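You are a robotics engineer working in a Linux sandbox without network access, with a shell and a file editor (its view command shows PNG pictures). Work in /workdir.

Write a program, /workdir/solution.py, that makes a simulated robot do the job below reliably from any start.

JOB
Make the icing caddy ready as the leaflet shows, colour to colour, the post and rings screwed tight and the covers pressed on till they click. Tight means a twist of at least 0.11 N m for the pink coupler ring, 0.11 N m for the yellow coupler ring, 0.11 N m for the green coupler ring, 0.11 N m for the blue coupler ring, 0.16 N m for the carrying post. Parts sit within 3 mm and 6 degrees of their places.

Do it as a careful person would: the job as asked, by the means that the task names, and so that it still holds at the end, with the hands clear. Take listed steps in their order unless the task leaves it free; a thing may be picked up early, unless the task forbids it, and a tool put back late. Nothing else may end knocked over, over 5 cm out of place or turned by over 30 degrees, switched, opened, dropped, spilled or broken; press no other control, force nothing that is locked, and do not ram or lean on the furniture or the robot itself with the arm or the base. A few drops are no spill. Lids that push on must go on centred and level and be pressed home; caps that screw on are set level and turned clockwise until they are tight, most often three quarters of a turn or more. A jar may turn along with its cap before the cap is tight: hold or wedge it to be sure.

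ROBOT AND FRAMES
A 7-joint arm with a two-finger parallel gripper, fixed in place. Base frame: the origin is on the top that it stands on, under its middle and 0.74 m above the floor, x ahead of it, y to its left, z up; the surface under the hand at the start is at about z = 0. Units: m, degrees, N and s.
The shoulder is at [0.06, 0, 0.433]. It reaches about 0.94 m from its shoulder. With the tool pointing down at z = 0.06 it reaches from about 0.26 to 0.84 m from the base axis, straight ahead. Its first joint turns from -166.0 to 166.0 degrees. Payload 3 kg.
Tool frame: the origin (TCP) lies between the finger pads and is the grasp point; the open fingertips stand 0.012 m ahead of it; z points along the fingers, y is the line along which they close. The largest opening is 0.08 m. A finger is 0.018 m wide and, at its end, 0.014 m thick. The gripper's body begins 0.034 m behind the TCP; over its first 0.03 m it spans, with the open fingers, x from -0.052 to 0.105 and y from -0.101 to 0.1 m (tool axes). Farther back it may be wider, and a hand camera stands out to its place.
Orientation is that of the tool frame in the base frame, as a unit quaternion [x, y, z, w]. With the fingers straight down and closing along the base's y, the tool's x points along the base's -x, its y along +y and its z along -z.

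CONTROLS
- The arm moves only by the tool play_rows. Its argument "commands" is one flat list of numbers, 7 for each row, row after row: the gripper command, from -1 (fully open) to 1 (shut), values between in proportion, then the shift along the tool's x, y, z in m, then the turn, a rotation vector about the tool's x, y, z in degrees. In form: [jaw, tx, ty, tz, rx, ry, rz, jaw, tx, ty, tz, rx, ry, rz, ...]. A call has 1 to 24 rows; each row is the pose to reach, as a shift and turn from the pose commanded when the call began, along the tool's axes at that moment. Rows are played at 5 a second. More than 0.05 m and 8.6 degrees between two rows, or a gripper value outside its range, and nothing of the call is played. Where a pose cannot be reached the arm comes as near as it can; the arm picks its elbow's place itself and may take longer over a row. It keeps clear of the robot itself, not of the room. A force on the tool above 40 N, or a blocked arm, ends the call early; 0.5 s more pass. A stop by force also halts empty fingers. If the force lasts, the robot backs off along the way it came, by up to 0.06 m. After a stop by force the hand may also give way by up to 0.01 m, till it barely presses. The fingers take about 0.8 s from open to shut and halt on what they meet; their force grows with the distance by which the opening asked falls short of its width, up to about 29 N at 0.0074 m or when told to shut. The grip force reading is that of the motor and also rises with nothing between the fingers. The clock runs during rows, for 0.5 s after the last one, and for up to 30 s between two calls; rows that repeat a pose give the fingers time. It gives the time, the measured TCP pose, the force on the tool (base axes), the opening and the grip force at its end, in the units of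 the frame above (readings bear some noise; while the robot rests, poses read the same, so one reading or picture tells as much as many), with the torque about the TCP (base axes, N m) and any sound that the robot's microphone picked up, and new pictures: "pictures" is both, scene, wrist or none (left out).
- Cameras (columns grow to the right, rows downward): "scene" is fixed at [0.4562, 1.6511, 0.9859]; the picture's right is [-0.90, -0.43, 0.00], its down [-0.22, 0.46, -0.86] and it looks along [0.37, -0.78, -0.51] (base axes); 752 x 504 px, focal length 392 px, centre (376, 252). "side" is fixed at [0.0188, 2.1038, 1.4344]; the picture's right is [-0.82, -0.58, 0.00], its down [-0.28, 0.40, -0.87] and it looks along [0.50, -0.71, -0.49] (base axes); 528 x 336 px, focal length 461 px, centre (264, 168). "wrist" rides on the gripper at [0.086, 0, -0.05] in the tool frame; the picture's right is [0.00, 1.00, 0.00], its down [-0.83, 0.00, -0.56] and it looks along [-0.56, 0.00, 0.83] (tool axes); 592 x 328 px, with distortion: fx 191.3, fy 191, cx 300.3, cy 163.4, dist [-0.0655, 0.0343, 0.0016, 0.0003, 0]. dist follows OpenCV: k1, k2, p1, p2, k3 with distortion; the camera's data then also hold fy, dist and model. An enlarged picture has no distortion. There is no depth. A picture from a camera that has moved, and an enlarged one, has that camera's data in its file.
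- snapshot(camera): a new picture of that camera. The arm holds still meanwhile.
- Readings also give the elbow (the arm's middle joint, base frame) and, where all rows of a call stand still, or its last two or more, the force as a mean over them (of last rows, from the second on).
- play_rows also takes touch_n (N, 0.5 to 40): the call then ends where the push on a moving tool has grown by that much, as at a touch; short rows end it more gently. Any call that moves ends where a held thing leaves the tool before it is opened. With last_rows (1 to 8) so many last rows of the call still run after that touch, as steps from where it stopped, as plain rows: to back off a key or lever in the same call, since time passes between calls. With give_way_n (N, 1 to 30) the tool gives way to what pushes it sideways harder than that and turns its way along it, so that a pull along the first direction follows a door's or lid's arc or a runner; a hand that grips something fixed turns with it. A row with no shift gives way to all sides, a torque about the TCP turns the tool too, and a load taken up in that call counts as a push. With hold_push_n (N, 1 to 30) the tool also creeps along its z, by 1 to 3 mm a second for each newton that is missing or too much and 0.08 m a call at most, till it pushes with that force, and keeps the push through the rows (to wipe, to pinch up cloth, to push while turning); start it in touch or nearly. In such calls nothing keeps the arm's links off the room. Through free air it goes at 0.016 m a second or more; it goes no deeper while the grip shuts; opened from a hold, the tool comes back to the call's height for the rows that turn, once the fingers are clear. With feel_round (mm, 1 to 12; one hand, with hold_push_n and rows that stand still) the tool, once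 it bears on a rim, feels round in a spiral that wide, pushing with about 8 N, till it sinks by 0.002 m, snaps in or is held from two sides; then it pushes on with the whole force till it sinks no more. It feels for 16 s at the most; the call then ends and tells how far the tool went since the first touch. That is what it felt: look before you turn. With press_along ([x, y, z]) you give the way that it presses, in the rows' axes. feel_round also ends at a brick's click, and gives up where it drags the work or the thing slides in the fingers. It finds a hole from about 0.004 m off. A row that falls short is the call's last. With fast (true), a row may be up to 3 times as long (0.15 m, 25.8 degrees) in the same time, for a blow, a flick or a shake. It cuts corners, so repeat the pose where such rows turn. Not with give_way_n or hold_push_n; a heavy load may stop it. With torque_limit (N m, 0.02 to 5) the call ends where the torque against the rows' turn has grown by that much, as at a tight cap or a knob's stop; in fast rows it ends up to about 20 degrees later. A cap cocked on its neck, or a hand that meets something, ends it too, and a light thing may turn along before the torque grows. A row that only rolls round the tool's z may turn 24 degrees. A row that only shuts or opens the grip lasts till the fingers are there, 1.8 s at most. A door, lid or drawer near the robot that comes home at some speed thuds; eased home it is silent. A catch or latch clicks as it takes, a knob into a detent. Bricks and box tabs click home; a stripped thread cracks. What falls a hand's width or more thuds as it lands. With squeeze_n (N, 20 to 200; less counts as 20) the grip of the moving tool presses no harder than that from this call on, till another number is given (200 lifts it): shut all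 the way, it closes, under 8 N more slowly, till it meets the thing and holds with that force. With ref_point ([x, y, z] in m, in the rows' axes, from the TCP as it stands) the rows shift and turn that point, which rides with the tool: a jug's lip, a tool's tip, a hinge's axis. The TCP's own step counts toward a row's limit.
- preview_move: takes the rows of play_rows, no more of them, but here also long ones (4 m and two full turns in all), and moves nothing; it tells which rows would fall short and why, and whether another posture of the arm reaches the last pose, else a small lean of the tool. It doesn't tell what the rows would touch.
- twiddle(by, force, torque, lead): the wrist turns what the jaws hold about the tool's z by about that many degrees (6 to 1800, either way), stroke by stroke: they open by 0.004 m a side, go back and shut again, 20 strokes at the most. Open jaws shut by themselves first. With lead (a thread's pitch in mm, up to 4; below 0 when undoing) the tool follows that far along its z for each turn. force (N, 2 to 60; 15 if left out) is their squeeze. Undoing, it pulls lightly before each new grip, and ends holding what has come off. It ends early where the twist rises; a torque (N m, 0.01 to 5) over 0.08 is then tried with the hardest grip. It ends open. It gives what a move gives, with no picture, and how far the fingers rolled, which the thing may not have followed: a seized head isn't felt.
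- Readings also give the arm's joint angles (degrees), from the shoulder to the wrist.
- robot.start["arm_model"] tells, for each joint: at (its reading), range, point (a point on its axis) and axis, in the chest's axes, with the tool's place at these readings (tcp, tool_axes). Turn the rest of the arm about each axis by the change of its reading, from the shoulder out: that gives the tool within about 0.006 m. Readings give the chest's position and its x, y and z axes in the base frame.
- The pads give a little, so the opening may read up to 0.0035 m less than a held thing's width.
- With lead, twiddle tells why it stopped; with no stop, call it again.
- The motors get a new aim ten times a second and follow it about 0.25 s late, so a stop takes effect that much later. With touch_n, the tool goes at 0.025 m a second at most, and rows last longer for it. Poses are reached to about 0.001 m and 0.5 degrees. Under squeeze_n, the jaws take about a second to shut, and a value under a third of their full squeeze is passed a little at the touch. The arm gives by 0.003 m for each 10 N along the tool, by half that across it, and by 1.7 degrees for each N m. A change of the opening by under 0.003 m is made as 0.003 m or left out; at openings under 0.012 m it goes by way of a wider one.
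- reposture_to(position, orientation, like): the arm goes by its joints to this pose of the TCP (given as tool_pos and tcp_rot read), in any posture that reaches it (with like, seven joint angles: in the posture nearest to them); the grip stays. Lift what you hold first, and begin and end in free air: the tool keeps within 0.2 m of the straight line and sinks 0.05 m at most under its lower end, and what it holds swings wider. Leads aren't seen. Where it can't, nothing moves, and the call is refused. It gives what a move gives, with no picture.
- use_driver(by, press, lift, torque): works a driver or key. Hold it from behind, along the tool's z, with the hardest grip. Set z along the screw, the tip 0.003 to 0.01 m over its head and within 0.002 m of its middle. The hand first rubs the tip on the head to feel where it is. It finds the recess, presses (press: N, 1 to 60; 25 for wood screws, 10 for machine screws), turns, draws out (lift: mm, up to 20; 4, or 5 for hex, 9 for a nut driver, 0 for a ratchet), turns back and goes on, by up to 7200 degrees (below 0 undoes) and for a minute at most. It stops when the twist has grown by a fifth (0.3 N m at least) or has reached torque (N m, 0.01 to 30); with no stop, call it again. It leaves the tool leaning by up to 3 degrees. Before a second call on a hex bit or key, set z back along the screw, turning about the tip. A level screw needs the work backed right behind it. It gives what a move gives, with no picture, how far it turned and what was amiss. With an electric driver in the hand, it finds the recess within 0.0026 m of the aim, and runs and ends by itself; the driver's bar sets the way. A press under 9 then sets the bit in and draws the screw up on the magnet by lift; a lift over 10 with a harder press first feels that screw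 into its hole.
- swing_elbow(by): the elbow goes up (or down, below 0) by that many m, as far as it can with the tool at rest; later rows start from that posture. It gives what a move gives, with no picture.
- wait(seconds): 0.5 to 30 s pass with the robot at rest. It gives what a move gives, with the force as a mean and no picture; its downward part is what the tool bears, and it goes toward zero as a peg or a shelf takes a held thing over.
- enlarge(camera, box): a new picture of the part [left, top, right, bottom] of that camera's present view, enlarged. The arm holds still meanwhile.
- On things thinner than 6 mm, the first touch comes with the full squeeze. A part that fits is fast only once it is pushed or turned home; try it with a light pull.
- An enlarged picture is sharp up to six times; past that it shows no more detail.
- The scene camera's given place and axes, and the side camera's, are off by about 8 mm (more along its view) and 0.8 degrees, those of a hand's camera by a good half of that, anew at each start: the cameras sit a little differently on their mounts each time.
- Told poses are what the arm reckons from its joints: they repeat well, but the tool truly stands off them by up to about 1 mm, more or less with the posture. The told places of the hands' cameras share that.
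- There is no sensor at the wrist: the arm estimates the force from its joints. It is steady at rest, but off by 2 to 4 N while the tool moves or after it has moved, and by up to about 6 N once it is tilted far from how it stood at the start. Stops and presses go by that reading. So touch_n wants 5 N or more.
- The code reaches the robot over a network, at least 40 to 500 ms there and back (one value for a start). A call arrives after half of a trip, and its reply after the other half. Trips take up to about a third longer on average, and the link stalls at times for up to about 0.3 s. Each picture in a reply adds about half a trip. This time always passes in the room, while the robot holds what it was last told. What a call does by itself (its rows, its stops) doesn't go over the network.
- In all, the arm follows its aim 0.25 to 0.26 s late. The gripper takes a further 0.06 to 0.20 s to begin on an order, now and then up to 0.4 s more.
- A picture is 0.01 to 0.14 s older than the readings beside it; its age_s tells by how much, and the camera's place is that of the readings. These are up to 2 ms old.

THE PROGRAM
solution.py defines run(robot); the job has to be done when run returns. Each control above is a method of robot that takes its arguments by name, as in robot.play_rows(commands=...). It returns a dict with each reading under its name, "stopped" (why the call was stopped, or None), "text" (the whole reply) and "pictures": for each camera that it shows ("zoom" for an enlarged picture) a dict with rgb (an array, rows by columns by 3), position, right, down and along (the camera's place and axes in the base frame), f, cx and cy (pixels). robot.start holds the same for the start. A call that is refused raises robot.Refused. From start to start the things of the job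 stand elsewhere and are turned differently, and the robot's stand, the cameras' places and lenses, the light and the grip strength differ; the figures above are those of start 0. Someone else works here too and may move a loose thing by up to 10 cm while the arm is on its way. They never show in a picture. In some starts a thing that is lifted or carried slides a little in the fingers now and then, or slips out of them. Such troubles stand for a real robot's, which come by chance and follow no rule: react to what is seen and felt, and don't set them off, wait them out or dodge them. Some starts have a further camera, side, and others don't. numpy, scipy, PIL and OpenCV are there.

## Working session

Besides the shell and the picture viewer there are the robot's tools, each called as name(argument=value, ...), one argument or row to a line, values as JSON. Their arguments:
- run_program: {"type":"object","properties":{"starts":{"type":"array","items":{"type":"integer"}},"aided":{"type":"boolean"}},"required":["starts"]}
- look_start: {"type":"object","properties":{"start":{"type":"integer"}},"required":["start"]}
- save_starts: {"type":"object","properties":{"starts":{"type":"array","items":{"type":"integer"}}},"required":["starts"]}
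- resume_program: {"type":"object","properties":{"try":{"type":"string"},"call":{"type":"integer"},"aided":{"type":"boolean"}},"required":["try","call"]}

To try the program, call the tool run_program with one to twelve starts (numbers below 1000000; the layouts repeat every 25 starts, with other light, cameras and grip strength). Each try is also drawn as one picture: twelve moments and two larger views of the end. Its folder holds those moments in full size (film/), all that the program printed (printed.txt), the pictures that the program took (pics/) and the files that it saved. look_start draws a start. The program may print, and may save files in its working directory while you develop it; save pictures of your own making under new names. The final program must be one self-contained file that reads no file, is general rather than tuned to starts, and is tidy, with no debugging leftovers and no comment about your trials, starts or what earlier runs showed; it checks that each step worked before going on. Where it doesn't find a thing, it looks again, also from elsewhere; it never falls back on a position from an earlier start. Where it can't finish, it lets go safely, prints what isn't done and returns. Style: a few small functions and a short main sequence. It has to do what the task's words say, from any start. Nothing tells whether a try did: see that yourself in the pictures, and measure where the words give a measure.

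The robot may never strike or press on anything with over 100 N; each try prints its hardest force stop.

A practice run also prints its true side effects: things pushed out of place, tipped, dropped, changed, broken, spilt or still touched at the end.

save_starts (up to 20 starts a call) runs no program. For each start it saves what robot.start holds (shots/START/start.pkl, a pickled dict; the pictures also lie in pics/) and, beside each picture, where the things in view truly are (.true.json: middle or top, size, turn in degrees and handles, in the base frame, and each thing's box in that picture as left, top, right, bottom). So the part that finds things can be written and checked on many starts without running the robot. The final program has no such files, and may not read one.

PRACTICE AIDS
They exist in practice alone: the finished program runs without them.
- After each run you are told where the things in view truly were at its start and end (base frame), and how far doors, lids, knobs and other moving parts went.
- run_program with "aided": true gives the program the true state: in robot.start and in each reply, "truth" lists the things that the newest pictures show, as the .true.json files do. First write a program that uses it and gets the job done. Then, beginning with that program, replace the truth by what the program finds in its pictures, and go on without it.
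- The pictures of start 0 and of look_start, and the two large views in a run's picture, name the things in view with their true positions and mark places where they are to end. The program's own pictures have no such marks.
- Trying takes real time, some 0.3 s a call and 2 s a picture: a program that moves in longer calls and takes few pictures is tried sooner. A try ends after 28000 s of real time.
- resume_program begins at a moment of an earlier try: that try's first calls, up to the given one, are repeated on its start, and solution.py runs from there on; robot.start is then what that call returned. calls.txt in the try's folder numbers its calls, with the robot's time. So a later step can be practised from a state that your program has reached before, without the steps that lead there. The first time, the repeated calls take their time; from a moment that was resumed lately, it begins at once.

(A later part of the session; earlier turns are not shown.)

```bash
cd /workdir && cat src/a_geom.py src/b_arm.py
```

```text
"""Assembles the icing caddy: post, bottles, tips, rings and covers, in the leaflet's order.

Lengths are in metres and angles in degrees. A pose is a 4 x 4 matrix in the base frame. A part's
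own frame has its origin in the middle of its foot or mouth and its z along its axis.
"""
import collections
import contextlib
import copy
import functools
import itertools

import cv2
import numpy as np
from scipy import ndimage
from scipy.spatial.transform import Rotation

MM = 0.001
X, Y, Z = np.eye(3)
COLOURS = ("pink", "yellow", "green", "blue")


class Trouble(Exception):
    """A step went otherwise than planned."""


# ---------------------------------------------------------------- geometry

def norm(v):
    return np.linalg.norm(v, axis=-1)


def unit(v):
    return v / np.maximum(norm(v), 1e-12)[..., None]


def pose(position=(0, 0, 0), axes=np.eye(3)):
    position, axes = np.asarray(position, float), np.asarray(axes, float)
    result = np.zeros(np.broadcast_shapes(position.shape[:-1], axes.shape[:-2]) + (4, 4))
    result[..., :3, :3], result[..., :3, 3], result[..., 3, 3] = axes, position, 1
    return result


def turn(axis, degrees):
    """The pose, or poses, turned about an axis through the origin."""
    vectors = np.asarray(degrees, float)[..., None] * axis
    matrices = Rotation.from_rotvec(vectors.reshape(-1, 3), degrees=True).as_matrix()
    return pose(axes=matrices.reshape(vectors.shape + (3,)))


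def turn_between(first, second):
    """The rotation vector, in base axes and degrees, that takes one pose's axes to another's."""
    change = second[..., :3, :3] @ np.swapaxes(first[..., :3, :3], -1, -2)
    return Rotation.from_matrix(change).as_rotvec(degrees=True)


def apart(first, second):
    """How far apart two poses are; a degree counts as 2 mm."""
    return norm((second - first)[..., :3, 3]) + 2 * MM * norm(turn_between(first, second))


def inverse(frame):
    return np.linalg.inv(frame)


def carry(frame, points):
    """Points given in a frame, as they lie outside it."""
    return np.asarray(points) @ np.swapaxes(frame[..., :3, :3], -1, -2) + (
        frame[..., None, :3, 3] if frame.ndim > 2 else frame[:3, 3])


def shifted(frame, offset):
    return pose(offset) @ frame


def heading(vector):
    return np.degrees(np.arctan2(vector[..., 1], vector[..., 0]))


def lean(frame):
    """The angle between a frame's z and the vertical."""
    return np.degrees(np.arccos(np.clip(frame[..., 2, 2], -1, 1)))


def wrap(angle, period=360):
    return (angle + period / 2) % period - period / 2


def hand_down(yaw, tilt=0):
    """A hand that points down, its camera looking toward yaw and its fingers tilted that way."""
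    return turn(Z, yaw) @ turn(Y, 180 - np.asarray(tilt))


def spun_like(frame, like):
    """A frame turned about its own z to lie as nearly as it can like another."""
    axes = frame[:3, :3].T @ like[:3, :3]
    return frame @ turn(Z, np.degrees(np.arctan2(axes[1, 0] - axes[0, 1], axes[0, 0] + axes[1, 1])))


def line_of_poses(first, last, step, step_degrees=7.5):
    shift, vector = last[:3, 3] - first[:3, 3], turn_between(first, last)
    count = int(max(norm(shift) / step, norm(vector) / step_degrees)) + 1
    shares = np.arange(1, count + 1) / count
    axes = turn(unit(vector), shares * norm(vector))[:, :3, :3] @ first[:3, :3]
    return pose(first[:3, 3] + shares[:, None] * shift, axes)


def grid(*ranges):
    return np.array(list(itertools.product(*ranges)), float)


def spaced(low, high, step):
    return np.linspace(low, high, int(np.ceil(abs(high - low) / step - 1e-6)) + 1)


# ---------------------------------------------------------------- the arm

class Kinematics:
    """The arm's joints, for judging beforehand which poses it reaches and how it then stands."""

    def __init__(self, start):
        model, chest = start["arm_model"], np.array(start["chest position"])
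        self.zero = np.array(model["at"])
        self.points, self.axes = np.array(model["point"]) + chest, unit(np.array(model["axis"]))
        self.tool = pose(model["tcp"] + chest, np.array(model["tool_axes"]).T)
        self.low, self.high = np.array(model["range"]).T + np.array([[2], [-2]])
        self.low[3] += 20
        self.shunned = []

    def chain(self, joints):
        """The tool's poses and the joints' points and axes for rows of joint angles."""
        frame, points, axes = pose(np.zeros((len(joints), 3))), [], []
        for point, axis, angle in zip(self.points, self.axes, (joints - self.zero).T):
            points.append(carry(frame, point[None])[:, 0])
            axes.append(frame[:, :3, :3] @ axis)
            frame = frame @ pose(point) @ turn(axis, angle) @ pose(-point)
        return frame @ self.tool, np.stack(points, 1), np.stack(axes, 1)

    def first_guess(self, goals):
        bearing = heading(goals[:, :3, 3] - 0.2 * goals[:, :3, 2])
        roll = wrap(bearing - heading(goals[:, :3, 1]) + 90 + 45) - 45
        joints = np.tile([0.0, 30, 0, 100, 0, 45, 0], (len(goals), 1))
        joints[:, 0], joints[:, 6] = bearing, roll
        return joints

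    def solve(self, goals, joints=None, rounds=40):
        """Joint angles for tool poses, with the elbow kept up, and which poses they reach."""
        joints = self.first_guess(goals) if joints is None else joints + np.zeros((len(goals), 7))
        for done in range(rounds):
            tool, points, axes = self.chain(joints)
            error = np.hstack([goals[:, :3, 3] - tool[:, :3, 3], 0.3 * np.radians(turn_between(tool, goals))])
            rates = np.concatenate([np.cross(axes, tool[:, None, :3, 3] - points), 0.3 * axes], 2)
            wish = np.radians(joints) * [0, 0, -0.3, 0, 0, 0, 0] * (done < rounds - 6)
            rest = error - np.einsum("njk,nj->nk", rates, wish)
            square = np.swapaxes(rates, 1, 2) @ rates + 3e-4 * np.eye(6)
            step = np.degrees(wish + (rates @ np.linalg.solve(square, rest[..., None]))[..., 0])
            step /= np.maximum(1, np.abs(step).max(1, keepdims=True) / 20)
            joints = np.clip(joints + step, self.low, self.high)
        return joints, norm(error) < 1 * MM

    def slack(self, joints):
        """How many degrees the joint nearest to its limit has left."""
        return np.minimum(joints - self.low, self.high - joints).min(-1)

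    def link_points(self, joints):
        """Points along the elbow, the bowed forearm and the wrist; the links lie within 55 mm of them."""
        _, points, axes = self.chain(joints)
        elbow, wrist, flange = points[:, 3], points[:, 5], points[:, 6]
        bow = ((0, 0), (0, 0.045), (0, 0.09), (0.2, 0.08), (0.4, 0.05), (0.55, 0), (0.75, 0))
        return np.stack([wrist + share * (elbow - wrist) + aside * axes[:, 5] for share, aside in bow]
                        + [elbow + aside * axes[:, 3] for aside in (-0.06, 0.06)]
                        + [flange - back * axes[:, 6] for back in (0.1, 0.135)], 1)

    def headroom(self, joints, relief):
        """How far the links could sink before they came too near the things on the table."""
        points = self.link_points(joints)
        return (points[..., 2] - relief.top(points, 60)).min(1) - 0.075


class Arm:
    """Moves the tool to poses in the base frame and keeps the newest readings."""

    def __init__(self, robot):
        self.robot, self.kinematics = robot, Kinematics(robot.start)
        self.jaw, self.sounds = -1.0, ""
        self.read(robot.start)
        self.aim = self.tool

    def read(self, reply):
        self.reply = reply
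        self.sounds += reply["text"].partition("heard:")[2]
        self.tool = pose(reply["tool_pos"], Rotation.from_quat(reply["tcp_rot"]).as_matrix())
        self.joints, self.width = np.array(reply["joint angles"]), reply["width"]
        return reply

    def play(self, poses, jaws=None, **options):
        """Plays tool poses as rows, over several calls if need be, until one is stopped."""
        jaws, self.aim = jaws or [self.jaw] * len(poses), poses[-1]
        for first in range(0, len(poses), 24):
            changes = inverse(self.tool) @ np.array(poses[first:first + 24])
            rows = np.column_stack([jaws[first:first + 24], changes[:, :3, 3], turn_between(np.eye(4), changes)])
            if self.read(self.robot.play_rows(commands=rows.ravel().tolist(), **options))["stopped"]:
                break
        return self.reply

    def move(self, goal, step=0.04, **options):
        return self.play([*line_of_poses(self.tool, goal, step), goal, goal], **options)

    def reach(self, goal, step=0.04):
        """Goes straight to a pose through free air."""
        for _ in range(3):
            self.move(goal, step)
            self.check_free()
            if self.off(goal) < 3 * MM:
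                return
        raise Trouble(f"the arm fell short of a pose ({self.reply['stopped']})")

    def check_free(self):
        if self.reply["stopped"] and "reach" not in self.reply["stopped"]:
            raise Trouble(f"the arm was stopped on its way ({self.reply['stopped']})")
        if norm(self.reply["ft_force"]) > 14:
            raise Trouble("the hand presses on something")

    def off(self, goal):
        return apart(self.tool, goal)

    def holds(self, width):
        return -4.5 * MM < self.width - width < 2 * MM

    def swing(self, goal, joints):
        """Goes by the joints to a high pose, in the given posture."""
        orientation = Rotation.from_matrix(goal[:3, :3]).as_quat()
        self.read(self.robot.reposture_to(position=goal[:3, 3].tolist(), orientation=orientation.tolist(),
                                          like=joints.tolist()))

    def raise_elbow(self):
        self.read(self.robot.swing_elbow(by=0.3))

    def set_width(self, width):
        """Sets the opening that the fingers take during the next rows."""
        self.jaw = float(np.clip(1 - width / 0.04, -1, 1))

    def open(self, width):
        self.set_width(width)
        self.play([self.tool] * 2)

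    def shut(self):
        self.jaw = 1.0
        self.play([self.tool] * 2)

    def withdraw(self, width, rise=0.05):
        """Opens the fingers and rises."""
        self.set_width(width)
        goal = shifted(self.tool, Z * rise)
        self.play([self.tool, self.tool, *line_of_poses(self.tool, goal, 0.02), goal, goal])
        self.check_free()
```

```bash
cd /workdir && cat src/c_shapes.py src/d_view.py
```

```text
# ---------------------------------------------------------------- shapes

def edge_rows(points, tangents, first, second, rounding=0.0, crease=False):
    """Rows of point, tangent, the normals of the two faces that meet there, rounding and crease."""
    columns = np.broadcast_arrays(points, tangents, first, second)
    return np.hstack([*columns, np.tile([rounding, crease], (len(points), 1))])


def straight_edge(start, end, first=Z, second=Z, step=4 * MM, **kind):
    start, end = np.array(start, float), np.array(end, float)
    shares = spaced(0, 1, step / norm(end - start))[1:-1, None]
    return edge_rows(start + shares * (end - start), unit(end - start), first, second, **kind)


def outline(corners, step):
    return np.vstack([straight_edge(a, b, step=step, crease=True)
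                      for a, b in zip(corners, np.roll(corners, -1, 0))])


def rectangle(x_range, y_range, z=0.0):
    return np.array([[x_range[i], y_range[j], z] for i, j in ((0, 0), (1, 0), (1, 1), (0, 1))])


def around(angles, radial, height=0.0):
    angles = np.radians(angles)
    return np.stack(np.broadcast_arrays(radial * np.cos(angles), radial * np.sin(angles), height), -1)


def lathe_edges(profile, creases, step):
    """The edges of a turned shape: its rims, and lines along its sides that may form its outline."""
    sides = np.diff(profile, axis=0)
    normals, rows = unit(sides[:, ::-1] * [1, -1]), []
    for index in range(1, len(profile) - 1):
        angles = spaced(0, 360, np.degrees(step / profile[index, 0]))[:-1]
        rows.append(edge_rows(around(angles, *profile[index]), around(angles + 90, 1),
                              around(angles, *normals[index - 1]), around(angles, *normals[index]),
                              crease=index in creases))
    angles = np.arange(0, 360, 7.5)
    for corner, side, normal in zip(profile, sides, normals):
        count = int(norm(side) / step) if side[1] > 0 else 0
        for share in (np.arange(count) + 0.5) / max(count, 1):
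            rows.append(edge_rows(around(angles, *(corner + share * side)), around(angles, *unit(side)),
                                  around(angles - 3.75, *normal), around(angles + 3.75, *normal)))
    return np.vstack(rows)


class Shape:
    """Something with known edges."""

    def __init__(self, edges, length=0.0):
        self.edges, self.length = edges, length
        self.middle = Z * length / 2

    def inside(self, points):
        return np.zeros(points.shape[:-1], bool)

    def above(self, height):
        """The same shape with only the edges that lie above a height."""
        upper = copy.copy(self)
        upper.edges = self.edges[self.edges[:, 2] > height]
        return upper

    def seen_edges(self, eye):
        """Points and tangents of the edges that an eye, given in the shape's frame, sees."""
        sight = eye - self.edges[:, :3]
        facing = [np.einsum("nk,nk->n", sight, self.edges[:, k:k + 3]) for k in (6, 9)]
        chosen = (facing[0] * facing[1] < 0) | (self.edges[:, 13] > 0)
        rows, sight = self.edges[chosen], unit(sight[chosen])
        outward = unit(np.cross(rows[:, 3:6], sight))
        outward *= np.sign(np.einsum("nk,nk->n", outward, rows[:, 6:9] + rows[:, 9:12]))[:, None]
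        points = rows[:, :3] + rows[:, 12:13] * outward
        steps = np.geomspace(1.5 * MM, max(self.length, 0.04), 16)
        shown = ~self.inside(points[:, None] + steps[:, None] * sight[:, None]).any(1)
        return points[shown], rows[shown, 3:6]


class Turned(Shape):
    """A round part. Its profile, in mm, runs up the outside; a bore is given from its mouth on."""

    def __init__(self, profile, creases, bore=(), step=2.5 * MM):
        self.profile = np.array(profile) * MM
        self.bore = np.array(bore or [(0, 0)]) * MM
        super().__init__(lathe_edges(self.profile, creases, step), self.profile[-1, 1])
        self.radius = self.profile[:, 0].max()
        self.skin = np.vstack([around(spaced(0, 360, np.degrees(MM / max(r, MM))), r, h)
                               for a, b in zip(self.profile, self.profile[1:])
                               for r, h in a + spaced(0, 1, MM / norm(b - a))[:, None] * (b - a)])
        self.hulls = [np.vstack([around(np.arange(0, 360, 15), *corner) for corner in ends])
                      for ends in zip(self.profile, self.profile[1:])]
        self.paint = np.vstack([around(np.arange(0, 360, 30), 0.85 * self.radius, share * self.length)
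                                for share in (0.25, 0.75)])

    def inside(self, points):
        radius, height, skin = norm(points[..., :2]), points[..., 2], 0.3 * MM
        outer = np.interp(height, self.profile[1:-1, 1], self.profile[1:-1, 0])
        inner = np.interp(height, self.bore[:, 1], self.bore[:, 0], right=0)
        return ((height > self.profile[0, 1] + skin) & (height < self.length - skin)
                & (radius < outer - skin) & (radius > inner + skin * (inner > 0)))


class Bottle(Turned):
    """A square body with rounded edges under a turned neck."""

    HALF, HEIGHT, ROUNDING = 22 * MM, 70 * MM, 6.5 * MM

    def __init__(self, profile, creases):
        super().__init__(profile, creases)
        self.core = np.array([self.HALF, self.HALF, self.HEIGHT / 2]) - self.ROUNDING
        self.centre = Z * self.HEIGHT / 2
        for along, first, second in ((X, Y, Z), (Y, Z, X), (Z, X, Y)):
            for a, b in grid((-1, 1), (-1, 1)):
                ends = [self.centre + self.core * (a * first + b * second + end * along) for end in (-1, 1)]
                edge = straight_edge(*ends, a * first, b * second, rounding=self.ROUNDING)
                self.edges = np.vstack([self.edges, edge])
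        box = grid(*[spaced(-half, half, MM) for half in self.core + self.ROUNDING])
        box = box[(np.abs(box) > self.core + self.ROUNDING - MM / 2).any(1)]
        nearest = np.clip(box, -self.core, self.core)
        self.skin = np.vstack([self.skin, self.centre + nearest + self.ROUNDING * unit(box - nearest)])
        corners = self.centre + grid(*[(-1, 1)] * 3) * (self.core + self.ROUNDING)
        self.radius, self.hulls = self.HALF, self.hulls + [corners]
        self.paint = np.vstack([corners * [0.8, 0.8, 0] + Z * height for height in (0.01, 0.035, 0.06)])

    def inside(self, points):
        beyond = np.maximum(np.abs(points - self.centre) - self.core, 0)
        return super().inside(points) | (norm(beyond) < self.ROUNDING - 0.3 * MM)


SHAPES = {
    "post": Turned([(4, 0), (13, 0), (13, 17), (6, 21), (6, 96), (11, 96), (16, 101), (16, 120.5), (15, 123),
                    (12.5, 124), (0, 124)], creases=(1, 2, 3, 4), step=3 * MM),
    "bottle": Bottle([(0, 70), (17.8, 70), (12.5, 77.8), (12.5, 90.7), (11, 91.5), (8.4, 91.5), (8.4, 98.7),
                      (6.5, 100.8), (0, 100.8)], creases=(1, 2, 5, 6)),
    "tip": Turned([(0, 0), (9, 0), (11.8, 0), (11.8, 1.2), (10.1, 1.2), (10.1, 11), (4.25, 30.6), (2.7, 34.8),
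                   (0, 34.8)], creases=(1, 3, 4, 6), step=2 * MM),
    "ring": Turned([(0, 0), (13.4, 0), (17.4, 0), (17.5, 17.4), (10.5, 17.4), (0, 17.4)], creases=(1, 2, 3, 4),
                   bore=[(13.4, 0), (13.4, 13.9), (10.5, 14), (10.5, 17.4)]),
    "cover": Turned([(0, 0), (11.5, 0), (13.9, 0), (13.9, 33.3), (12.7, 35), (0, 35)], creases=(1, 2, 4)),
}

# The caddy's frame lies at the foot of its stud, with x along the row of pockets and the labels at -y.
CADDY_X, CADDY_Y, CADDY_TOP = (-0.175, 0.175), (-0.051, 0.039), 0.046
POCKETS, POCKET_HALF = (-0.138, -0.058, 0.058, 0.138), 0.0228
LABEL_Y, LABEL_HALF, LABEL_Z = (-0.0455, -0.030), 0.0225, 0.0009
POCKET_RIMS = [rectangle((x - POCKET_HALF, x + POCKET_HALF), (-POCKET_HALF, POCKET_HALF)) for x in POCKETS]
LABELS = [rectangle((x - LABEL_HALF, x + LABEL_HALF), LABEL_Y, LABEL_Z) for x in POCKETS]
CADDY = Shape(np.vstack([outline(rectangle(CADDY_X, CADDY_Y), 10 * MM)]
                        + [outline(corners, 5 * MM) for corners in POCKET_RIMS + LABELS]))

# The hand as boxes in the tool frame: middle, half size (mm) and turn about y. Fingers as when shut.
FINGER = [((0, 7.5, 3), (9, 7.5, 9), 0), ((0, 15.5, -11), (10, 6.5, 5), 0), ((0, 19.5, -25), (11, 7.5, 9), 0)]
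HAND = [((0, 0, -46), (20, 103, 12), 0), ((0, 0, -84), (28, 103, 26), 0), ((-42, 0, -64), (11, 16, 18), 0),
        ((92, 0, -67), (12.5, 17, 12.5), -34), ((56, 0, -85), (30, 6, 6), -21), ((0, 0, -150), (46, 46, 40), 0),
        ((-45, -45, -125), (32, 32, 16), 0)]


def box_points(boxes, step):
    """Points on the faces of boxes."""
    clouds = []
    for middle, half, angle in boxes:
        points = grid(*[spaced(-h, h, step / MM) for h in half])
        points = points[(np.abs(points) >= half).any(1)]
        clouds.append(carry(pose(middle) @ turn(Y, angle), points) * MM)
    return clouds


def finger_clouds(width, step):
    return [(cloud + Y * width / 2) * [1, side, 1] for cloud in box_points(FINGER, step) for side in (-1, 1)]


# ---------------------------------------------------------------- pictures

# From and to which hue a colour goes, counted from the board's, and its least saturation.
HUES = {"pink": (270, 333, 0.15), "yellow": (3.2, 27, 0.18), "green": (27, 130, 0.2), "blue": (140, 220, 0.08)}


def disc(radius):
    return cv2.getStructuringElement(cv2.MORPH_ELLIPSE, (2 * radius + 1,) * 2)


def camera_pose(picture):
    axes = np.stack([picture["right"], picture["down"], picture["along"]], 1)
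    return pose(picture["position"], Rotation.from_matrix(axes).as_matrix())


class Mount:
    """Where the wrist camera sits on the tool, as told and as corrected from pictures."""

    def __init__(self, picture, tool):
        self.told, self.correction = inverse(tool) @ camera_pose(picture), np.eye(4)
        self.lens = {name: picture[name] for name in ("f", "cx", "cy", "dist")}
        self.size = np.array(picture["rgb"].shape[1::-1])

    def box(self, target, zoom):
        """The part of the camera's picture to enlarge round a point given in the tool frame."""
        x, y, z = carry(inverse(self.told @ self.correction), target)
        lens, square = self.lens, (x * x + y * y) / (z * z)
        scale = lens["f"] / z * (1 + lens["dist"][0] * square + lens["dist"][1] * square ** 2)
        half = self.size / 2 / zoom
        centre = np.clip([lens["cx"] + scale * x, lens["cy"] + scale * y], half, self.size - half)
        return np.clip([*(centre - half), *(centre + half)], 0, [*self.size, *self.size]).round(1).tolist()


class View:
    """An enlarged wrist picture with its camera."""

    def __init__(self, picture, mount, width):
        self.mount, self.told, self.width = mount, camera_pose(picture), width
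        self.focal, self.centre = picture["f"], np.array([picture["cx"], picture["cy"]]) - 0.5
        self.rgb = cv2.GaussianBlur(np.asarray(picture["rgb"], np.float32), (0, 0), 0.7)
        self.size, self.tool = mount.size, self.told @ inverse(mount.told)
        self.fingers = self.cover([carry(self.tool, cloud) for cloud in finger_clouds(width, 0.05)], 2 * MM)

    @property
    def camera(self):
        return self.told @ self.mount.correction

    @property
    def eye(self):
        return self.camera[:3, 3]

    def project(self, points):
        local = carry(inverse(self.camera), points)
        return self.centre + self.focal * local[..., :2] / np.maximum(local[..., 2:], 0.01)

    def on_level(self, pixels, z):
        """Where the rays through pixels meet the level z."""
        slopes = (np.asarray(pixels) - self.centre) / self.focal
        rays = np.append(slopes, np.ones_like(slopes[..., :1]), -1) @ self.camera[:3, :3].T
        return self.eye + rays * (z - self.eye[2]) / np.minimum(rays[..., 2:], -0.02)

    def pixels_per_metre(self, point):
        return self.focal / max((point - self.eye) @ self.camera[:3, 2], 0.01)

    def cover(self, clouds, margin=0.0):
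        """The mask of the pixels that the hulls of some clouds of points cover."""
        mask = np.zeros(self.rgb.shape[:2], np.uint8)
        for cloud in clouds:
            hull = cv2.convexHull(np.clip(self.project(cloud), -2e4, 2e4).round().astype(np.int32))
            cv2.fillConvexPoly(mask, hull, 1)
            if margin:
                cv2.polylines(mask, [hull], True, 1, 1 + int(2 * margin * self.pixels_per_metre(cloud.mean(0))))
        return mask > 0

    def covered_by(self, parts, behind=None):
        """The mask of the pixels that parts cover, or only what of them stands in front of a point."""
        clouds = [carry(part.frame, cloud) for part in parts for cloud in part.shape.hulls]
        return self.cover([cloud for cloud in clouds if behind is None
                           or norm(cloud.mean(0) - self.eye) < norm(behind - self.eye)], MM)

    def shows(self, pixels, hidden=None, border=3):
        """Which pixels lie in the picture and are not covered."""
        column, row = np.moveaxis(np.clip(pixels, 0, self.size - 1).astype(int), -1, 0)
        covered = self.fingers if hidden is None else self.fingers | hidden
        return ((pixels > border) & (pixels < self.size - 1 - border)).all(-1) & ~covered[row, column]

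    def sample(self, pixels, image=None):
        maps = np.asarray(pixels, np.float32)
        return cv2.remap(self.rgb if image is None else image, maps, None, cv2.INTER_LINEAR,
                         borderMode=cv2.BORDER_REPLICATE)

    def edges(self, shape, frame, hidden=None):
        """The shape's edge points in sight: in space, in the picture, and their normals there."""
        points, tangents = shape.seen_edges(carry(inverse(frame), self.eye))
        pixels = self.project(carry(frame, points))
        along = self.project(carry(frame, points + 0.1 * MM * tangents)) - pixels
        shown = self.shows(pixels, hidden)
        return carry(frame, points)[shown], pixels[shown], unit(along[shown, ::-1] * [1, -1])

    def nearest_edges(self, pixels, normals, spread):
        """How far along each normal the picture has an edge, and how well that one matches."""
        offsets = np.arange(-2 * np.ceil(spread) - 2, 2 * np.ceil(spread) + 2.1, 0.5)
        across = pixels[:, None] + offsets[:, None] * normals[:, None]
        along = normals[:, None, ::-1] * [1, -1]
        lines = [np.sqrt(self.sample(across + k * along) + 20) for k in (-2.4, -1.2, 0, 1.2, 2.4)]
        profile = sum(lines) / len(lines)
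        rise = norm(profile[:, 4:] - profile[:, :-4])
        before, at, after = rise[:, :-2], rise[:, 1:-1], rise[:, 2:]
        places = offsets[3:-3] + 0.25 * np.clip((before - after) / np.minimum(before - 2 * at + after, -1e-6), -1, 1)
        match = (at >= before) * (at > after) * at ** 2 / (at ** 2 + 0.45 ** 2) * np.exp(-0.5 * (places / spread) ** 2)
        best = np.arange(len(pixels)), match.argmax(1)
        return places[best], match[best]

    def hsv(self):
        return cv2.cvtColor(self.rgb, cv2.COLOR_RGB2HSV)

    def coloured(self, colour, board_hue):
        """The mask of the pixels of a colour. Hues count from the board's, which takes out the cast."""
        low, high, least = HUES[colour]
        hue = (self.hsv[..., 0] - board_hue) % 360
        return ((hue > low) & (hue < high) & (self.hsv[..., 1] > least) & (self.hsv[..., 2] > 20)).astype(np.float32)

    def gradients(self):
        """The structure tensor's parts xx, xy and yy, over all colour channels."""
        down, right = np.gradient(np.sqrt(self.rgb + 20), axis=(0, 1))
        return [(first * second).sum(2) for first, second in ((right, right), (right, down), (down, down))]

    def corners(self, blur):
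        """How strongly the picture changes in all directions near each pixel."""
        xx, xy, yy = [cv2.GaussianBlur(part, (0, 0), blur) for part in self.gradients]
        return np.sqrt(np.maximum(0, (xx + yy) / 2 - np.hypot((xx - yy) / 2, xy)))

    def edge_maps(self, tolerance):
        """For each of 12 directions, how strong an edge across it runs near each pixel."""
        xx, xy, yy = [cv2.GaussianBlur(part, (0, 0), 0.8) for part in self.gradients]
        square = np.hypot(xx - yy, 2 * xy)
        strength, direction = square / (square + 0.25 ** 2), np.degrees(np.arctan2(2 * xy, xx - yy)) / 2
        maps = [strength * (np.abs(wrap(direction - angle, 180)) < 20) for angle in range(0, 180, 15)]
        return np.array([cv2.GaussianBlur(cv2.dilate(one, disc(int(tolerance))), (0, 0), tolerance / 2) for one in maps])


def edge_equations(view, shape, frame, spread, hidden):
    """Normal equations for a small change of a shape's pose and of the camera's mount."""
    points, pixels, normals = view.edges(shape, frame, hidden)
    if not len(points):
        return np.zeros((12, 12)), np.zeros(12), np.zeros(0)
    middle = carry(frame, shape.middle)
    spread = max(spread * view.pixels_per_metre(middle), 1.0)
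    offsets, match = view.nearest_edges(pixels, normals, spread)
    local = carry(inverse(view.camera), points)
    slant = -np.einsum("nk,nk->n", normals, local[:, :2]) / local[:, 2]
    rate = np.column_stack([normals, slant]) * view.focal / local[:, 2:]
    in_base = rate @ view.camera[:3, :3].T
    rows = np.hstack([in_base, np.radians(np.cross(points - middle, in_base)),
                      -rate, -np.radians(np.cross(local, rate))])
    weighted = rows.T * match / (2 * spread) ** 2
    return weighted @ rows, weighted @ offsets, match


def nudged(frame, change, about):
    """A pose shifted by change[:3] and turned by the rotation vector change[3:] about a point."""
    return pose(about + change[:3]) @ turn(unit(change[3:]), norm(change[3:])) @ pose(-about) @ frame


class Fit:
    """A shape's pose, the share of its edges that pictures bear out, and how much speaks for it."""

    def __init__(self, frame, matches):
        self.frame, self.matches = frame, matches
        self.quality, self.evidence = matches.sum() / max(len(matches), 25), (matches - 0.4).sum()


RESTING = (0.02, 0.02, 0.05 * MM, 0.05, 0.05, 30)
FREE = (0.02, 0.02, 0.02, 30, 30, 30)
FINE = (2.5 * MM, 1.6 * MM, 1 * MM, 0.6 * MM, 0.4 * MM, 0.3 * MM, 0.25 * MM)


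def fit(views, shape, guess, leeway=RESTING, spreads=FINE, hidden=None, axes=np.eye(3), mount_leeway=None):
    """The pose near a guess at which a shape's edges lie on those of the pictures, and how well they do.

    The leeway tells how far the guess may be off, in shifts along and turns about the given axes.
    With a mount_leeway the camera's mount is corrected at the same time.
    """
    frame, mount, count = guess, views[0].mount, 6 if mount_leeway is None else 12
    hidden, both = hidden or [None] * len(views), np.kron(np.eye(2), axes)
    prior = np.zeros((12, 12))
    prior[:6, :6] = both @ np.diag(np.power(leeway, -2.0)) @ both.T
    prior[6:, 6:] = np.diag(np.power(mount_leeway or FREE, -2.0))
    for spread in np.repeat(spreads, 2):
        squares, sides, matches = zip(*[edge_equations(view, shape, frame, spread, mask)
                                        for view, mask in zip(views, hidden)])
        middle = carry(frame, shape.middle)
        drift = np.concatenate([middle - carry(guess, shape.middle), turn_between(guess, frame),
                                mount.correction[:3, 3], turn_between(np.eye(4), mount.correction)])
        change = np.linalg.solve((sum(squares) + prior)[:count, :count], (sum(sides) - prior @ drift)[:count])
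        frame = nudged(frame, change[:6], middle)
        if mount_leeway:
            mount.correction = mount.correction @ nudged(np.eye(4), change[6:], np.zeros(3))
    return Fit(frame, np.concatenate(matches))


def top_view(view, frame, x_range, y_range, step):
    """The picture as seen from straight above a frame's plane, and where it shows anything."""
    x, y = np.meshgrid(np.arange(*x_range, step), np.arange(*y_range, step))
    pixels = view.project(carry(frame, np.stack([x, y, 0 * x], -1)))
    return view.sample(pixels), view.shows(pixels)


def caddy_template(angle, step):
    """Brightness and extent of the caddy with a strip of board round it, seen from above."""
    size = int(0.4 / step)
    brightness, extent = np.zeros((2, size, size), np.float32)
    strip = rectangle(np.add(CADDY_X, (-0.012, 0.012)), np.add(CADDY_Y, (-0.012, 0.012)))
    layers = [(extent, strip, 1), (brightness, strip, 0.8), (brightness, rectangle(CADDY_X, CADDY_Y), 0.35)]
    layers += [(brightness, rim, 0.2) for rim in POCKET_RIMS] + [(brightness, label, 0.9) for label in LABELS]
    for image, corners, value in layers:
        pixels = carry(turn(Z, angle), corners)[:, :2] / step + size // 2
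        cv2.fillConvexPoly(image, (pixels * 16).astype(np.int32), value, shift=4)
    return cv2.GaussianBlur(brightness, (0, 0), 1), extent


def spot_caddy(view):
    """The caddy's pose in a wide picture, and how well its edges match there."""
    step, level = 4 * MM, pose([*view.eye[:2], CADDY_TOP])
    image, shown = top_view(view, level, (-0.7, 0.7), (-0.7, 0.7), step)
    brightness = cv2.GaussianBlur(np.where(shown, image.max(2), image.mean()), (0, 0), 1)
    finds = []
    for angle in range(0, 360, 3):
        template, extent = caddy_template(angle, step)
        likeness = cv2.matchTemplate(brightness, template, cv2.TM_CCOEFF_NORMED, mask=extent)
        _, best, _, corner = cv2.minMaxLoc(np.where(np.abs(likeness) < 1, likeness, 0))
        middle = (np.array(corner) + len(template) // 2) * step - 0.7
        finds.append((best, level @ pose([*middle, 0]) @ turn(Z, angle)))
    finds.sort(key=lambda find: -find[0])
    fits = [fit([view], CADDY, guess, spreads=(5 * MM, 3 * MM, 2 * MM, MM)) for _, guess in finds[:6]]
    return max(fits, key=lambda result: result.quality)
```

```bash
cd /workdir && cat src/e_world.py src/f_plan.py src/g_find.py
```

```text
# ---------------------------------------------------------------- the table and what is on it

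# The board's frame lies under the caddy's, on the table. Pegs are given as x, y, radius and top.
BOARD_X, BOARD_Y, BOARD_TOP = (-0.42, 0.42), (-0.187, 0.111), 0.014
PEGS = [(x, -0.124, 0.007, 0.018) for x in (-0.14, -0.085, -0.03, 0.025)] + [(-0.28, -0.135, 0.004, 0.03)]
STUD = (0, 0, 0.004, CADDY_TOP + 0.014)
LEAFLET_HALF, LEAFLET_DEPTH, LEAFLET_TOP = 0.21, 0.149, 0.257
LEAFLET_CORNERS = np.array([(-LEAFLET_HALF, 0, 0), (LEAFLET_HALF, 0, 0), (LEAFLET_HALF, LEAFLET_DEPTH, LEAFLET_TOP),
                            (-LEAFLET_HALF, LEAFLET_DEPTH, LEAFLET_TOP)])
SEARCH_X, SEARCH_Y, TILE = (-0.68, 0.66), (-0.22, 0.34), 0.04
MAP_CORNER, MAP_SIZE = np.array([-0.9, -0.4]), np.array([1700, 1000])


# For each kind of part: how high its foot ends above the caddy's top, how far above that it first
# meets what it goes on, and how far above that it rests before it is screwed or pressed home.
Seat = collections.namedtuple("Seat", "height entry rest")
SEATS = {"post": Seat(0, 16 * MM, 5 * MM), "bottle": Seat(-22 * MM, 22 * MM, 0), "tip": Seat(69.5 * MM, 9.5 * MM, 0),
         "ring": Seat(57.3 * MM, 47 * MM, 5 * MM), "cover": Seat(74.6 * MM, 30 * MM, 0.9 * MM)}
PLACES = {kind: ("middle",) if kind == "post" else COLOURS for kind in SEATS}


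class Part:
    """A part of the kit. It has a place once it is on the caddy, and is done once it is fast there."""

    def __init__(self, kind, colour, frame):
        self.kind, self.colour, self.frame, self.shape = kind, colour, frame, SHAPES[kind]
        self.place, self.done, self.doubtful = None, False, kind in ("ring", "cover")

    def __str__(self):
        return f"{self.colour} {self.kind}" if self.colour else self.kind

    @property
    def middle(self):
        return carry(self.frame, self.shape.middle)


class Relief:
    """The height of whatever stands on each square millimetre of the table."""

    def __init__(self, board, heights):
        self.board, self.heights, self.widened = board, heights, {0: heights}

    @staticmethod
    def bare(board, leaflet):
        """The relief of the board, the caddy and the leaflet's stand."""
        x, y = np.meshgrid(*[corner + np.arange(size) * MM for corner, size in zip(MAP_CORNER, MAP_SIZE)])
        local = carry(inverse(leaflet) @ board, np.stack([x, y, 0 * x], -1))
        heights = (np.abs(local[..., 0]) < LEAFLET_HALF) * LEAFLET_TOP * np.maximum(
            0, 1 - np.abs(local[..., 1] / LEAFLET_DEPTH - 1))
        for (left, right), (front, back), top in ((BOARD_X, BOARD_Y, BOARD_TOP), (CADDY_X, CADDY_Y, CADDY_TOP)):
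            heights[(x > left) & (x < right) & (y > front) & (y < back)] = top
        for peg_x, peg_y, radius, top in PEGS + [STUD]:
            heights[np.hypot(x - peg_x, y - peg_y) < radius] = top
        return Relief(board, heights.astype(np.float32))

    def cells(self, points):
        local = (points[..., :2] - self.board[:2, 3]) @ self.board[:2, :2]
        cells = np.clip((local - MAP_CORNER) / MM + 0.5, 0, MAP_SIZE - 1).astype(np.int32)
        return cells[..., 1], cells[..., 0]

    def with_parts(self, parts):
        heights = self.heights.copy()
        for part in parts:
            points = carry(part.frame, part.shape.skin)
            np.maximum.at(heights, self.cells(points), points[:, 2].astype(np.float32))
        return Relief(self.board, heights)

    def top(self, points, margin=0):
        """The greatest height within so many mm of each point."""
        if margin not in self.widened:
            reached = max(done for done in self.widened if done < margin)
            heights = self.widened[reached]
            for step in np.diff([*range(reached, margin, 4), margin]):
                heights = cv2.dilate(heights, disc(step))
            self.widened[margin] = heights
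        return self.widened[margin][self.cells(points)]

    def room(self, frames, cloud, margins, beneath):
        """The widest of some sideways margins, in mm, that a cloud of points keeps in each frame."""
        room, left = np.zeros(len(frames)), np.arange(len(frames))
        points = carry(frames.astype(np.float32), cloud.astype(np.float32))
        for margin in margins:
            clear = (points[..., 2] - self.top(points, margin) > beneath).all(1)
            left, points = left[clear], points[clear]
            room[left] = margin
        return room


class World:
    """What is known of the table: the board, the caddy, the leaflet and the parts."""

    def __init__(self, caddy, leaflet, hue, pockets):
        self.caddy, self.leaflet, self.hue, self.pockets = caddy, leaflet, hue, pockets
        self.board = pose(caddy[:3, 3] * [1, 1, 0]) @ turn(Z, heading(caddy[:3, 0]))
        self.floor = Relief.bare(self.board, leaflet)
        self.parts, self.blanks = [], []

    def home(self, kind, place):
        """Where a kind of part ends at a place: on the stud, in a pocket or on the bottle there."""
        home = self.caddy @ pose([self.pockets.get(place, 0), 0, SEATS[kind].height])
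        if kind != "bottle" and (bottle := self.placed("bottle", place)):
            home[:2, 3] = bottle.frame[:2, 3]
        return home

    def placed(self, kind, place):
        return next((part for part in self.parts if (part.kind, part.place) == (kind, place)), None)

    def align(self, place, frame):
        """Moves all the parts at a place sideways to where one of them was seen."""
        for part in self.parts:
            if part.place == place:
                part.frame = shifted(part.frame, (frame - part.frame)[:3, 3] * [1, 1, 0])

    def loose(self):
        return [part for part in self.parts if not part.place]

    def forget(self, part):
        """Strikes off a part that is not where it was thought to be."""
        self.parts.remove(part)
        self.blanks.append(part)

    def relief(self, without=(), filled=False):
        """The relief without some parts, and maybe with the caddy as it will be when it is filled."""
        coming = [Part(kind, None, self.home(kind, place)) for kind in ("post", "bottle", "cover")
                  for place in PLACES[kind] if filled]
        return self.floor.with_parts([part for part in self.parts if part not in without] + coming)

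    def fixtures(self, whole_caddy):
        """Clouds whose hulls cover the things that could be mistaken for parts."""
        caddy = np.vstack([rectangle(CADDY_X, CADDY_Y, z) for z in (BOARD_TOP, CADDY_TOP)])
        stand = carry(self.leaflet, np.vstack([LEAFLET_CORNERS, LEAFLET_CORNERS[:2] + 2 * LEAFLET_DEPTH * Y]))
        pegs = [np.vstack([around(np.arange(0, 360, 30), radius, z) for z in (BOARD_TOP, top)]) + [x, y, 0]
                for x, y, radius, top in PEGS]
        return [stand] + [carry(self.board, cloud) for cloud in pegs + [caddy] * whole_caddy]

    def tiles(self):
        """The middles of the tiles in which to search, on the floor."""
        centres = carry(self.board, grid(np.arange(*SEARCH_X, TILE), np.arange(*SEARCH_Y, TILE), [0]))
        return centres + Z * self.floor.top(centres).clip(0, CADDY_TOP)[:, None]


# ---------------------------------------------------------------- choosing grips and ways

GAP = 6 * MM
HAND_CLOUD = np.vstack(box_points(HAND, 10 * MM))
HAND_CORNERS = np.vstack(box_points(HAND, 1))
SIGHT_LINE = np.linspace((0.08, 0, -0.055), (0.04, 0, -0.03), 8)

# Where each kind of part may be held: from and to along its axis, its width there (mm) and a cost.
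BANDS = {
    "post": [(101, 121, 32, 0), (40, 75, 12, 3)],
    "bottle": [(78, 91, 25, 0), (35, 64, 44, 0.5), (6, 24, 44, 2.5)],
    "tip": [(1.2, 14, 20.2, 0), (18, 30, 16, 4)],
    "ring": [(0, 17.4, 35, 0)],
    "cover": [(0, 33, 28, 0)],
}


def distance_to(boxes, points):
    """How near the nearest of some points comes to boxes, for each row of points."""
    gaps = [norm(np.maximum(np.abs(carry(inverse(pose(np.multiply(middle, MM)) @ turn(Y, angle)), points))
                            - np.multiply(half, MM), 0)) for middle, half, angle in boxes]
    return np.min(gaps, axis=(0, 2), initial=1)


class Grip:
    """A way to hold a part: the tool's pose in the part's frame, with the pads across its axis."""

    def __init__(self, frame, width, tilt, cost):
        self.frame, self.inverse, self.width, self.tilt, self.cost = frame, inverse(frame), width, tilt, cost


def band_grips(shape, low, high, width, cost):
    """For each tilt and depth of the fingers, the grip that bears best on a band, and some higher up."""
    line, skin = Z * spaced(low, high, MM)[:, None], shape.skin[::max(1, len(shape.skin) // 500)]
    wider = shape.skin[shape.skin[:, 1] > width / 2 + 0.6 * MM] - Y * width / 2
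    wider, heights = wider[::1 + len(wider) // 500], np.arange(low - 9 * MM, high + 15 * MM, 1.5 * MM)
    for tilt, back in grid(np.arange(-172.5, 181, 7.5), (0, 3 * MM, 6 * MM, 9 * MM)):
        frames = pose(Z * heights[:, None]) @ hand_down(0, tilt) @ pose(-Z * (3 * MM + back))
        on_pad = (np.abs(carry(inverse(frames), line) - Z * 3 * MM) < 8.5 * MM).all(2)
        bearing = on_pad.sum(1) * MM - 0.05 * np.abs(heights - (low + high) / 2)
        bearing *= distance_to(HAND, carry(inverse(frames), skin)) > 6 * MM
        bearing *= distance_to(FINGER, carry(inverse(frames), wider)) > 1.4 * MM
        higher = (2, 4, 6) if not back and low < 0.01 and abs(tilt) < 55 else ()
        for index in bearing.argmax() + np.array([0, *higher]):
            if index < len(heights) and bearing[index] > 5 * MM and (tilt or not back):
                yield Grip(frames[index], width, tilt, cost + 0.015 / bearing[index] + back / 0.01 + 0.7 * (tilt != 0))


@functools.cache
def grips_of(kind):
    grips = [grip for *sizes, cost in BANDS[kind] for grip in band_grips(SHAPES[kind], *np.multiply(sizes, MM), cost)]
    if kind == "post":
        grips = [grip for grip in grips if grip.width > 0.02 or 67 < abs(grip.tilt) < 113]
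    if kind == "bottle":
        grips += [Grip(turn(Z, spin) @ grip.frame, grip.width, grip.tilt, grip.cost)
                  for grip in grips if grip.width < 2 * Bottle.HALF for spin in range(15, 90, 15)]
    return grips


@functools.cache
def end_grips_of(kind):
    """Grips on the two ends of a short part that lies."""
    shape = SHAPES[kind]
    return [Grip(pose(shape.middle) @ turn(Z, spin) @ turn(Y, 90) @ turn(Z, 90) @ turn(Y, tilt) @ pose(-Z * 3 * MM),
                 shape.length, 90, 2) for spin in (0, 180) for tilt in (-20, 0, 20) if kind in ("ring", "cover")]


def hand_costs(kinematics, relief, hands, opening, most_slant=65):
    """How awkward each pose of the open hand is (infinite where it cannot be), and its joint angles."""
    costs, joints = np.full(len(hands), np.inf), np.zeros((len(hands), 7))
    left = np.flatnonzero((180 - lean(hands) < most_slant) & (relief.room(hands, HAND_CORNERS, (5,), 4 * MM) > 0))
    fingers = relief.room(hands[left], np.vstack(finger_clouds(opening, 3 * MM)), (2, 3, 4), 0.6 * MM)
    left, fingers = left[fingers > 0], fingers[fingers > 0]
    body = relief.room(hands[left], HAND_CLOUD, (5, 9, 15), 4 * MM)
    left, tightness = left[body > 0], (8 / fingers - 2)[body > 0] + 15 / body[body > 0] - 1
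    if len(left):
        joints[left], reached = kinematics.solve(hands[left])
        reached &= kinematics.headroom(joints[left], relief) > 0
        strain = (np.maximum(0, 25 - kinematics.slack(joints[left])) / 12) ** 2
        blind = relief.room(hands[left], SIGHT_LINE, (9,), 0) == 0
        slant = ((180 - lean(hands[left])) / 45) ** 2
        failed = sum(apart(hands[left], other) < 0.08 for other in kinematics.shunned)
        costs[left] = np.where(reached, tightness + strain + slant + 1.5 * blind + 2 * failed, np.inf)
    return costs, joints


def best_hands(kinematics, relief, frames, grips, extra=0, gap=GAP):
    """For each grip, the best of a part's frames to hold it in: cost, tool pose and joint angles."""
    best = {}
    for width in {grip.width for grip in grips}:
        alike = [grip for grip in grips if grip.width == width]
        hands = frames @ np.array([grip.frame for grip in alike])[:, None]
        costs, joints = hand_costs(kinematics, relief, hands.reshape(-1, 4, 4), width + 2 * gap)
        costs, joints = costs.reshape(len(alike), -1) + extra, joints.reshape(len(alike), -1, 7)
        for row, (grip, column) in enumerate(zip(alike, costs.argmin(1))):
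            if np.isfinite(costs[row, column]):
                best[grip] = costs[row, column], hands[row, column], joints[row, column]
    return best


# ---------------------------------------------------------------- finding things

# How each kind of part may rest: the lean of its axis, and the step in which its heading is tried.
ATTITUDES = {
    "post": [(0, 360), (88.3, 6)],
    "bottle": [(0, 15), (90, 12)],
    "tip": [(0, 360), (107, 15)],
    "ring": [(0, 360), (180, 360), (90, 18), (38, 30), (142, 30)],
    "cover": [(0, 360), (180, 360), (90, 18)],
}
LEVELS = (0, BOARD_TOP, CADDY_TOP)
LEAFLET = Shape(outline(LEAFLET_CORNERS, 10 * MM))


def grounded(shape, frame, level):
    """The frame moved up or down till the shape touches a level."""
    return shifted(frame, Z * (level - carry(frame, shape.skin)[:, 2].min()))


@functools.cache
def resting_poses(kind):
    """The ways in which a part may rest on the level 0 with its middle over the origin."""
    shape, frames = SHAPES[kind], []
    for tilt, step in ATTITUDES[kind]:
        headings = np.arange(0, 90 if kind == "bottle" and not tilt else 360, step)
        frames += [*turn(Z, headings) @ grounded(shape, turn(Y, tilt) @ pose(-shape.middle), 0)]
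    return np.array(frames)


def read_labels(view, caddy, hue):
    """For each colour, where along the caddy the pocket with its label is."""
    labels = [view.project(carry(caddy, (label + label.mean(0)) / 2))[None] for label in LABELS]
    shares = {colour: [view.sample(label, view.coloured(colour, hue)).mean() for label in labels] for colour in COLOURS}
    order = max(itertools.permutations(COLOURS), key=lambda row: sum(shares[one][k] for k, one in enumerate(row)))
    return dict(zip(order, POCKETS))


def spot_leaflet(views, board):
    """The pose of the leaflet's lower edge: it is white just inside its outline and not outside."""
    options = grid(spaced(-0.16, 0.16, 0.01), spaced(0.1, 0.26, 0.01), spaced(-12, 12, 2))
    frames = board @ pose(options * [1, 1, 0]) @ turn(Z, options[:, 2])
    rim, likeness = LEAFLET.edges[::2, :3], 0
    outward = 0.01 * unit(rim - LEAFLET_CORNERS.mean(0))
    for view in views:
        white = cv2.GaussianBlur((view.hsv[..., 1] < 0.33) * view.hsv[..., 2], (0, 0), 1.5)
        inner, outer = [view.project(carry(frames, rim + side * outward)) for side in (-1, 1)]
        likeness += ((view.sample(inner, white) - view.sample(outer, white)) * view.shows(outer)).sum(1)
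    return fit(views, LEAFLET, frames[likeness.argmax()], spreads=(6 * MM, 4 * MM, 2 * MM, MM))


class Finder:
    """Looks for loose parts in some pictures, leaving out what is covered by things known already."""

    def __init__(self, views, world, hidden):
        self.views, self.world, self.hidden = views, world, hidden
        self.maps, self.masks = {}, {}

    def leave_out(self, part):
        for view, hidden in zip(self.views, self.hidden):
            hidden |= view.covered_by([part])

    def mask(self, index, colour, scale):
        """Where a picture has a part's colour, or the glints of steel."""
        if (index, colour) not in self.masks:
            view = self.views[index]
            mask = view.coloured(colour, self.world.hue) if colour else view.corners(4 * MM * scale) > 0.09
            self.masks[index, colour] = (mask * ~self.hidden[index]).astype(np.float32)
        return self.masks[index, colour]

    def best_view(self, point):
        """The index of the picture that shows a point most squarely, or None."""
        ring = point + around(np.arange(0, 360, 30), 0.02)
        merits = [view.shows(view.project(ring), hidden).mean() + 0.5 * unit(view.eye - point)[2]
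                  - 2 * (not view.shows(view.project(point))) for view, hidden in zip(self.views, self.hidden)]
        return int(np.argmax(merits)) if max(merits) > 0.5 else None

    def guesses(self, kind, colour, centre):
        """The likeliest resting poses with their middles in one tile: likeness, pose and the eye."""
        shape, index = SHAPES[kind], self.best_view(centre + Z * 0.02)
        if index is None:
            return []
        view, offsets = self.views[index], grid(*[spaced(-TILE / 2, TILE / 2, 2.5 * MM)] * 2, [0])
        scale = view.pixels_per_metre(centre)
        mask, found = self.mask(index, colour, scale), []
        if view.sample(view.project(centre + offsets + Z * shape.radius)[None], mask).mean() < 0.04:
            return []
        if index not in self.maps:
            self.maps[index] = view.edge_maps(1.5 * MM * scale + 0.5)
        for frame in shifted(resting_poses(kind), centre):
            points, tangents = shape.seen_edges(carry(inverse(frame), view.eye))
            points, tangents = [some[::1 + len(some) // 70] for some in (points, tangents)]
            middle, pixels = carry(frame, shape.middle), view.project(carry(frame, points))
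            bins = np.round(heading(view.project(carry(frame, points + MM * tangents)) - pixels) / 15 + 6) % 12
            shifts = view.project(middle + offsets)[:, None] - view.project(middle)
            column, row = np.moveaxis(np.clip(pixels + shifts, 0, view.size - 1).round().astype(int), -1, 0)
            likeness = (self.maps[index][bins.astype(int), row, column] * ~self.hidden[index][row, column]).mean(1)
            if colour:
                likeness *= view.sample(view.project(carry(frame, shape.paint)) + shifts, mask).mean(1) ** 0.5
            found.append((likeness.max(), shifted(frame, offsets[likeness.argmax()]), view.eye))
        return sorted(found, key=lambda guess: -guess[0])[:4]

    def judge(self, kind, colour, guess, leeway=RESTING, spreads=FINE[:5]):
        """Fits a guess in the pictures that show it; a wrong colour counts against it."""
        shape, middle = SHAPES[kind], carry(guess, SHAPES[kind].middle)
        indices = [index for index, view in enumerate(self.views) if view.shows(view.project(middle), border=12)]
        if not indices:
            return Fit(guess, np.zeros(0))
        views, hidden = zip(*[(self.views[index], self.hidden[index]) for index in indices])
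        found = fit(views, shape, guess, leeway, spreads, hidden)
        shares = [view.sample(view.project(carry(found.frame, shape.paint))[None], self.mask(index, colour, 0)).mean()
                  for index, view in zip(indices, views) if colour]
        return Fit(found.frame, found.matches * min(1, max(shares, default=1) / 0.45))

    def near(self, part, guesses):
        """The best fit of a part at or near some guesses: it may have rolled a little."""
        fits = []
        for offsets in ([np.zeros(3)], around(np.arange(0, 360, 60), 5 * MM), around(np.arange(0, 360, 40), 11 * MM)):
            fits += [self.judge(part.kind, part.colour, shifted(guess, offset), spreads=FINE)
                     for guess in guesses for offset in offsets]
            found = max(fits, key=lambda one: one.evidence)
            if found.quality > 0.62:
                break
        return found

    def on_levels(self, kind, frame, eye):
        """The poses along the eye's line of sight in which a guess rests on a level that is there."""
        shape = SHAPES[kind]
        middle = carry(frame, shape.middle)
        for level in LEVELS:
            rise = grounded(shape, frame, level)[2, 3] - frame[2, 3]
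            shift = (eye - middle) * rise / (eye - middle)[2]
            floor = self.world.floor.top(middle + shift + around(np.arange(0, 360, 45), shape.radius))
            if np.abs(floor - level).min() < MM:
                yield shifted(frame, shift)

    def search(self, kind, colour, centres, count=1):
        """The best fits of a kind of part in some tiles, each in a place of its own."""
        guesses = [guess for centre in centres for guess in self.guesses(kind, colour, centre)]
        guesses.sort(key=lambda guess: -guess[0])
        middles, fits = np.zeros((0, 3)), []
        for likeness, frame, eye in guesses:
            middle = carry(frame, SHAPES[kind].middle)
            if (norm(middles - middle) < 0.02).sum() < 4 and len(middles) < 4 * count + 6:
                middles = np.vstack([middles, middle])
                fits += [self.judge(kind, colour, guess) for guess in self.on_levels(kind, frame, eye)]
        chosen = []
        for one in sorted(fits, key=lambda one: -one.evidence):
            apart = [norm(carry(one.frame, SHAPES[kind].middle) - carry(other.frame, SHAPES[kind].middle)) > 0.02
                     for other in chosen]
            if all(apart):
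                chosen.append(one)
        return chosen[:count]
```

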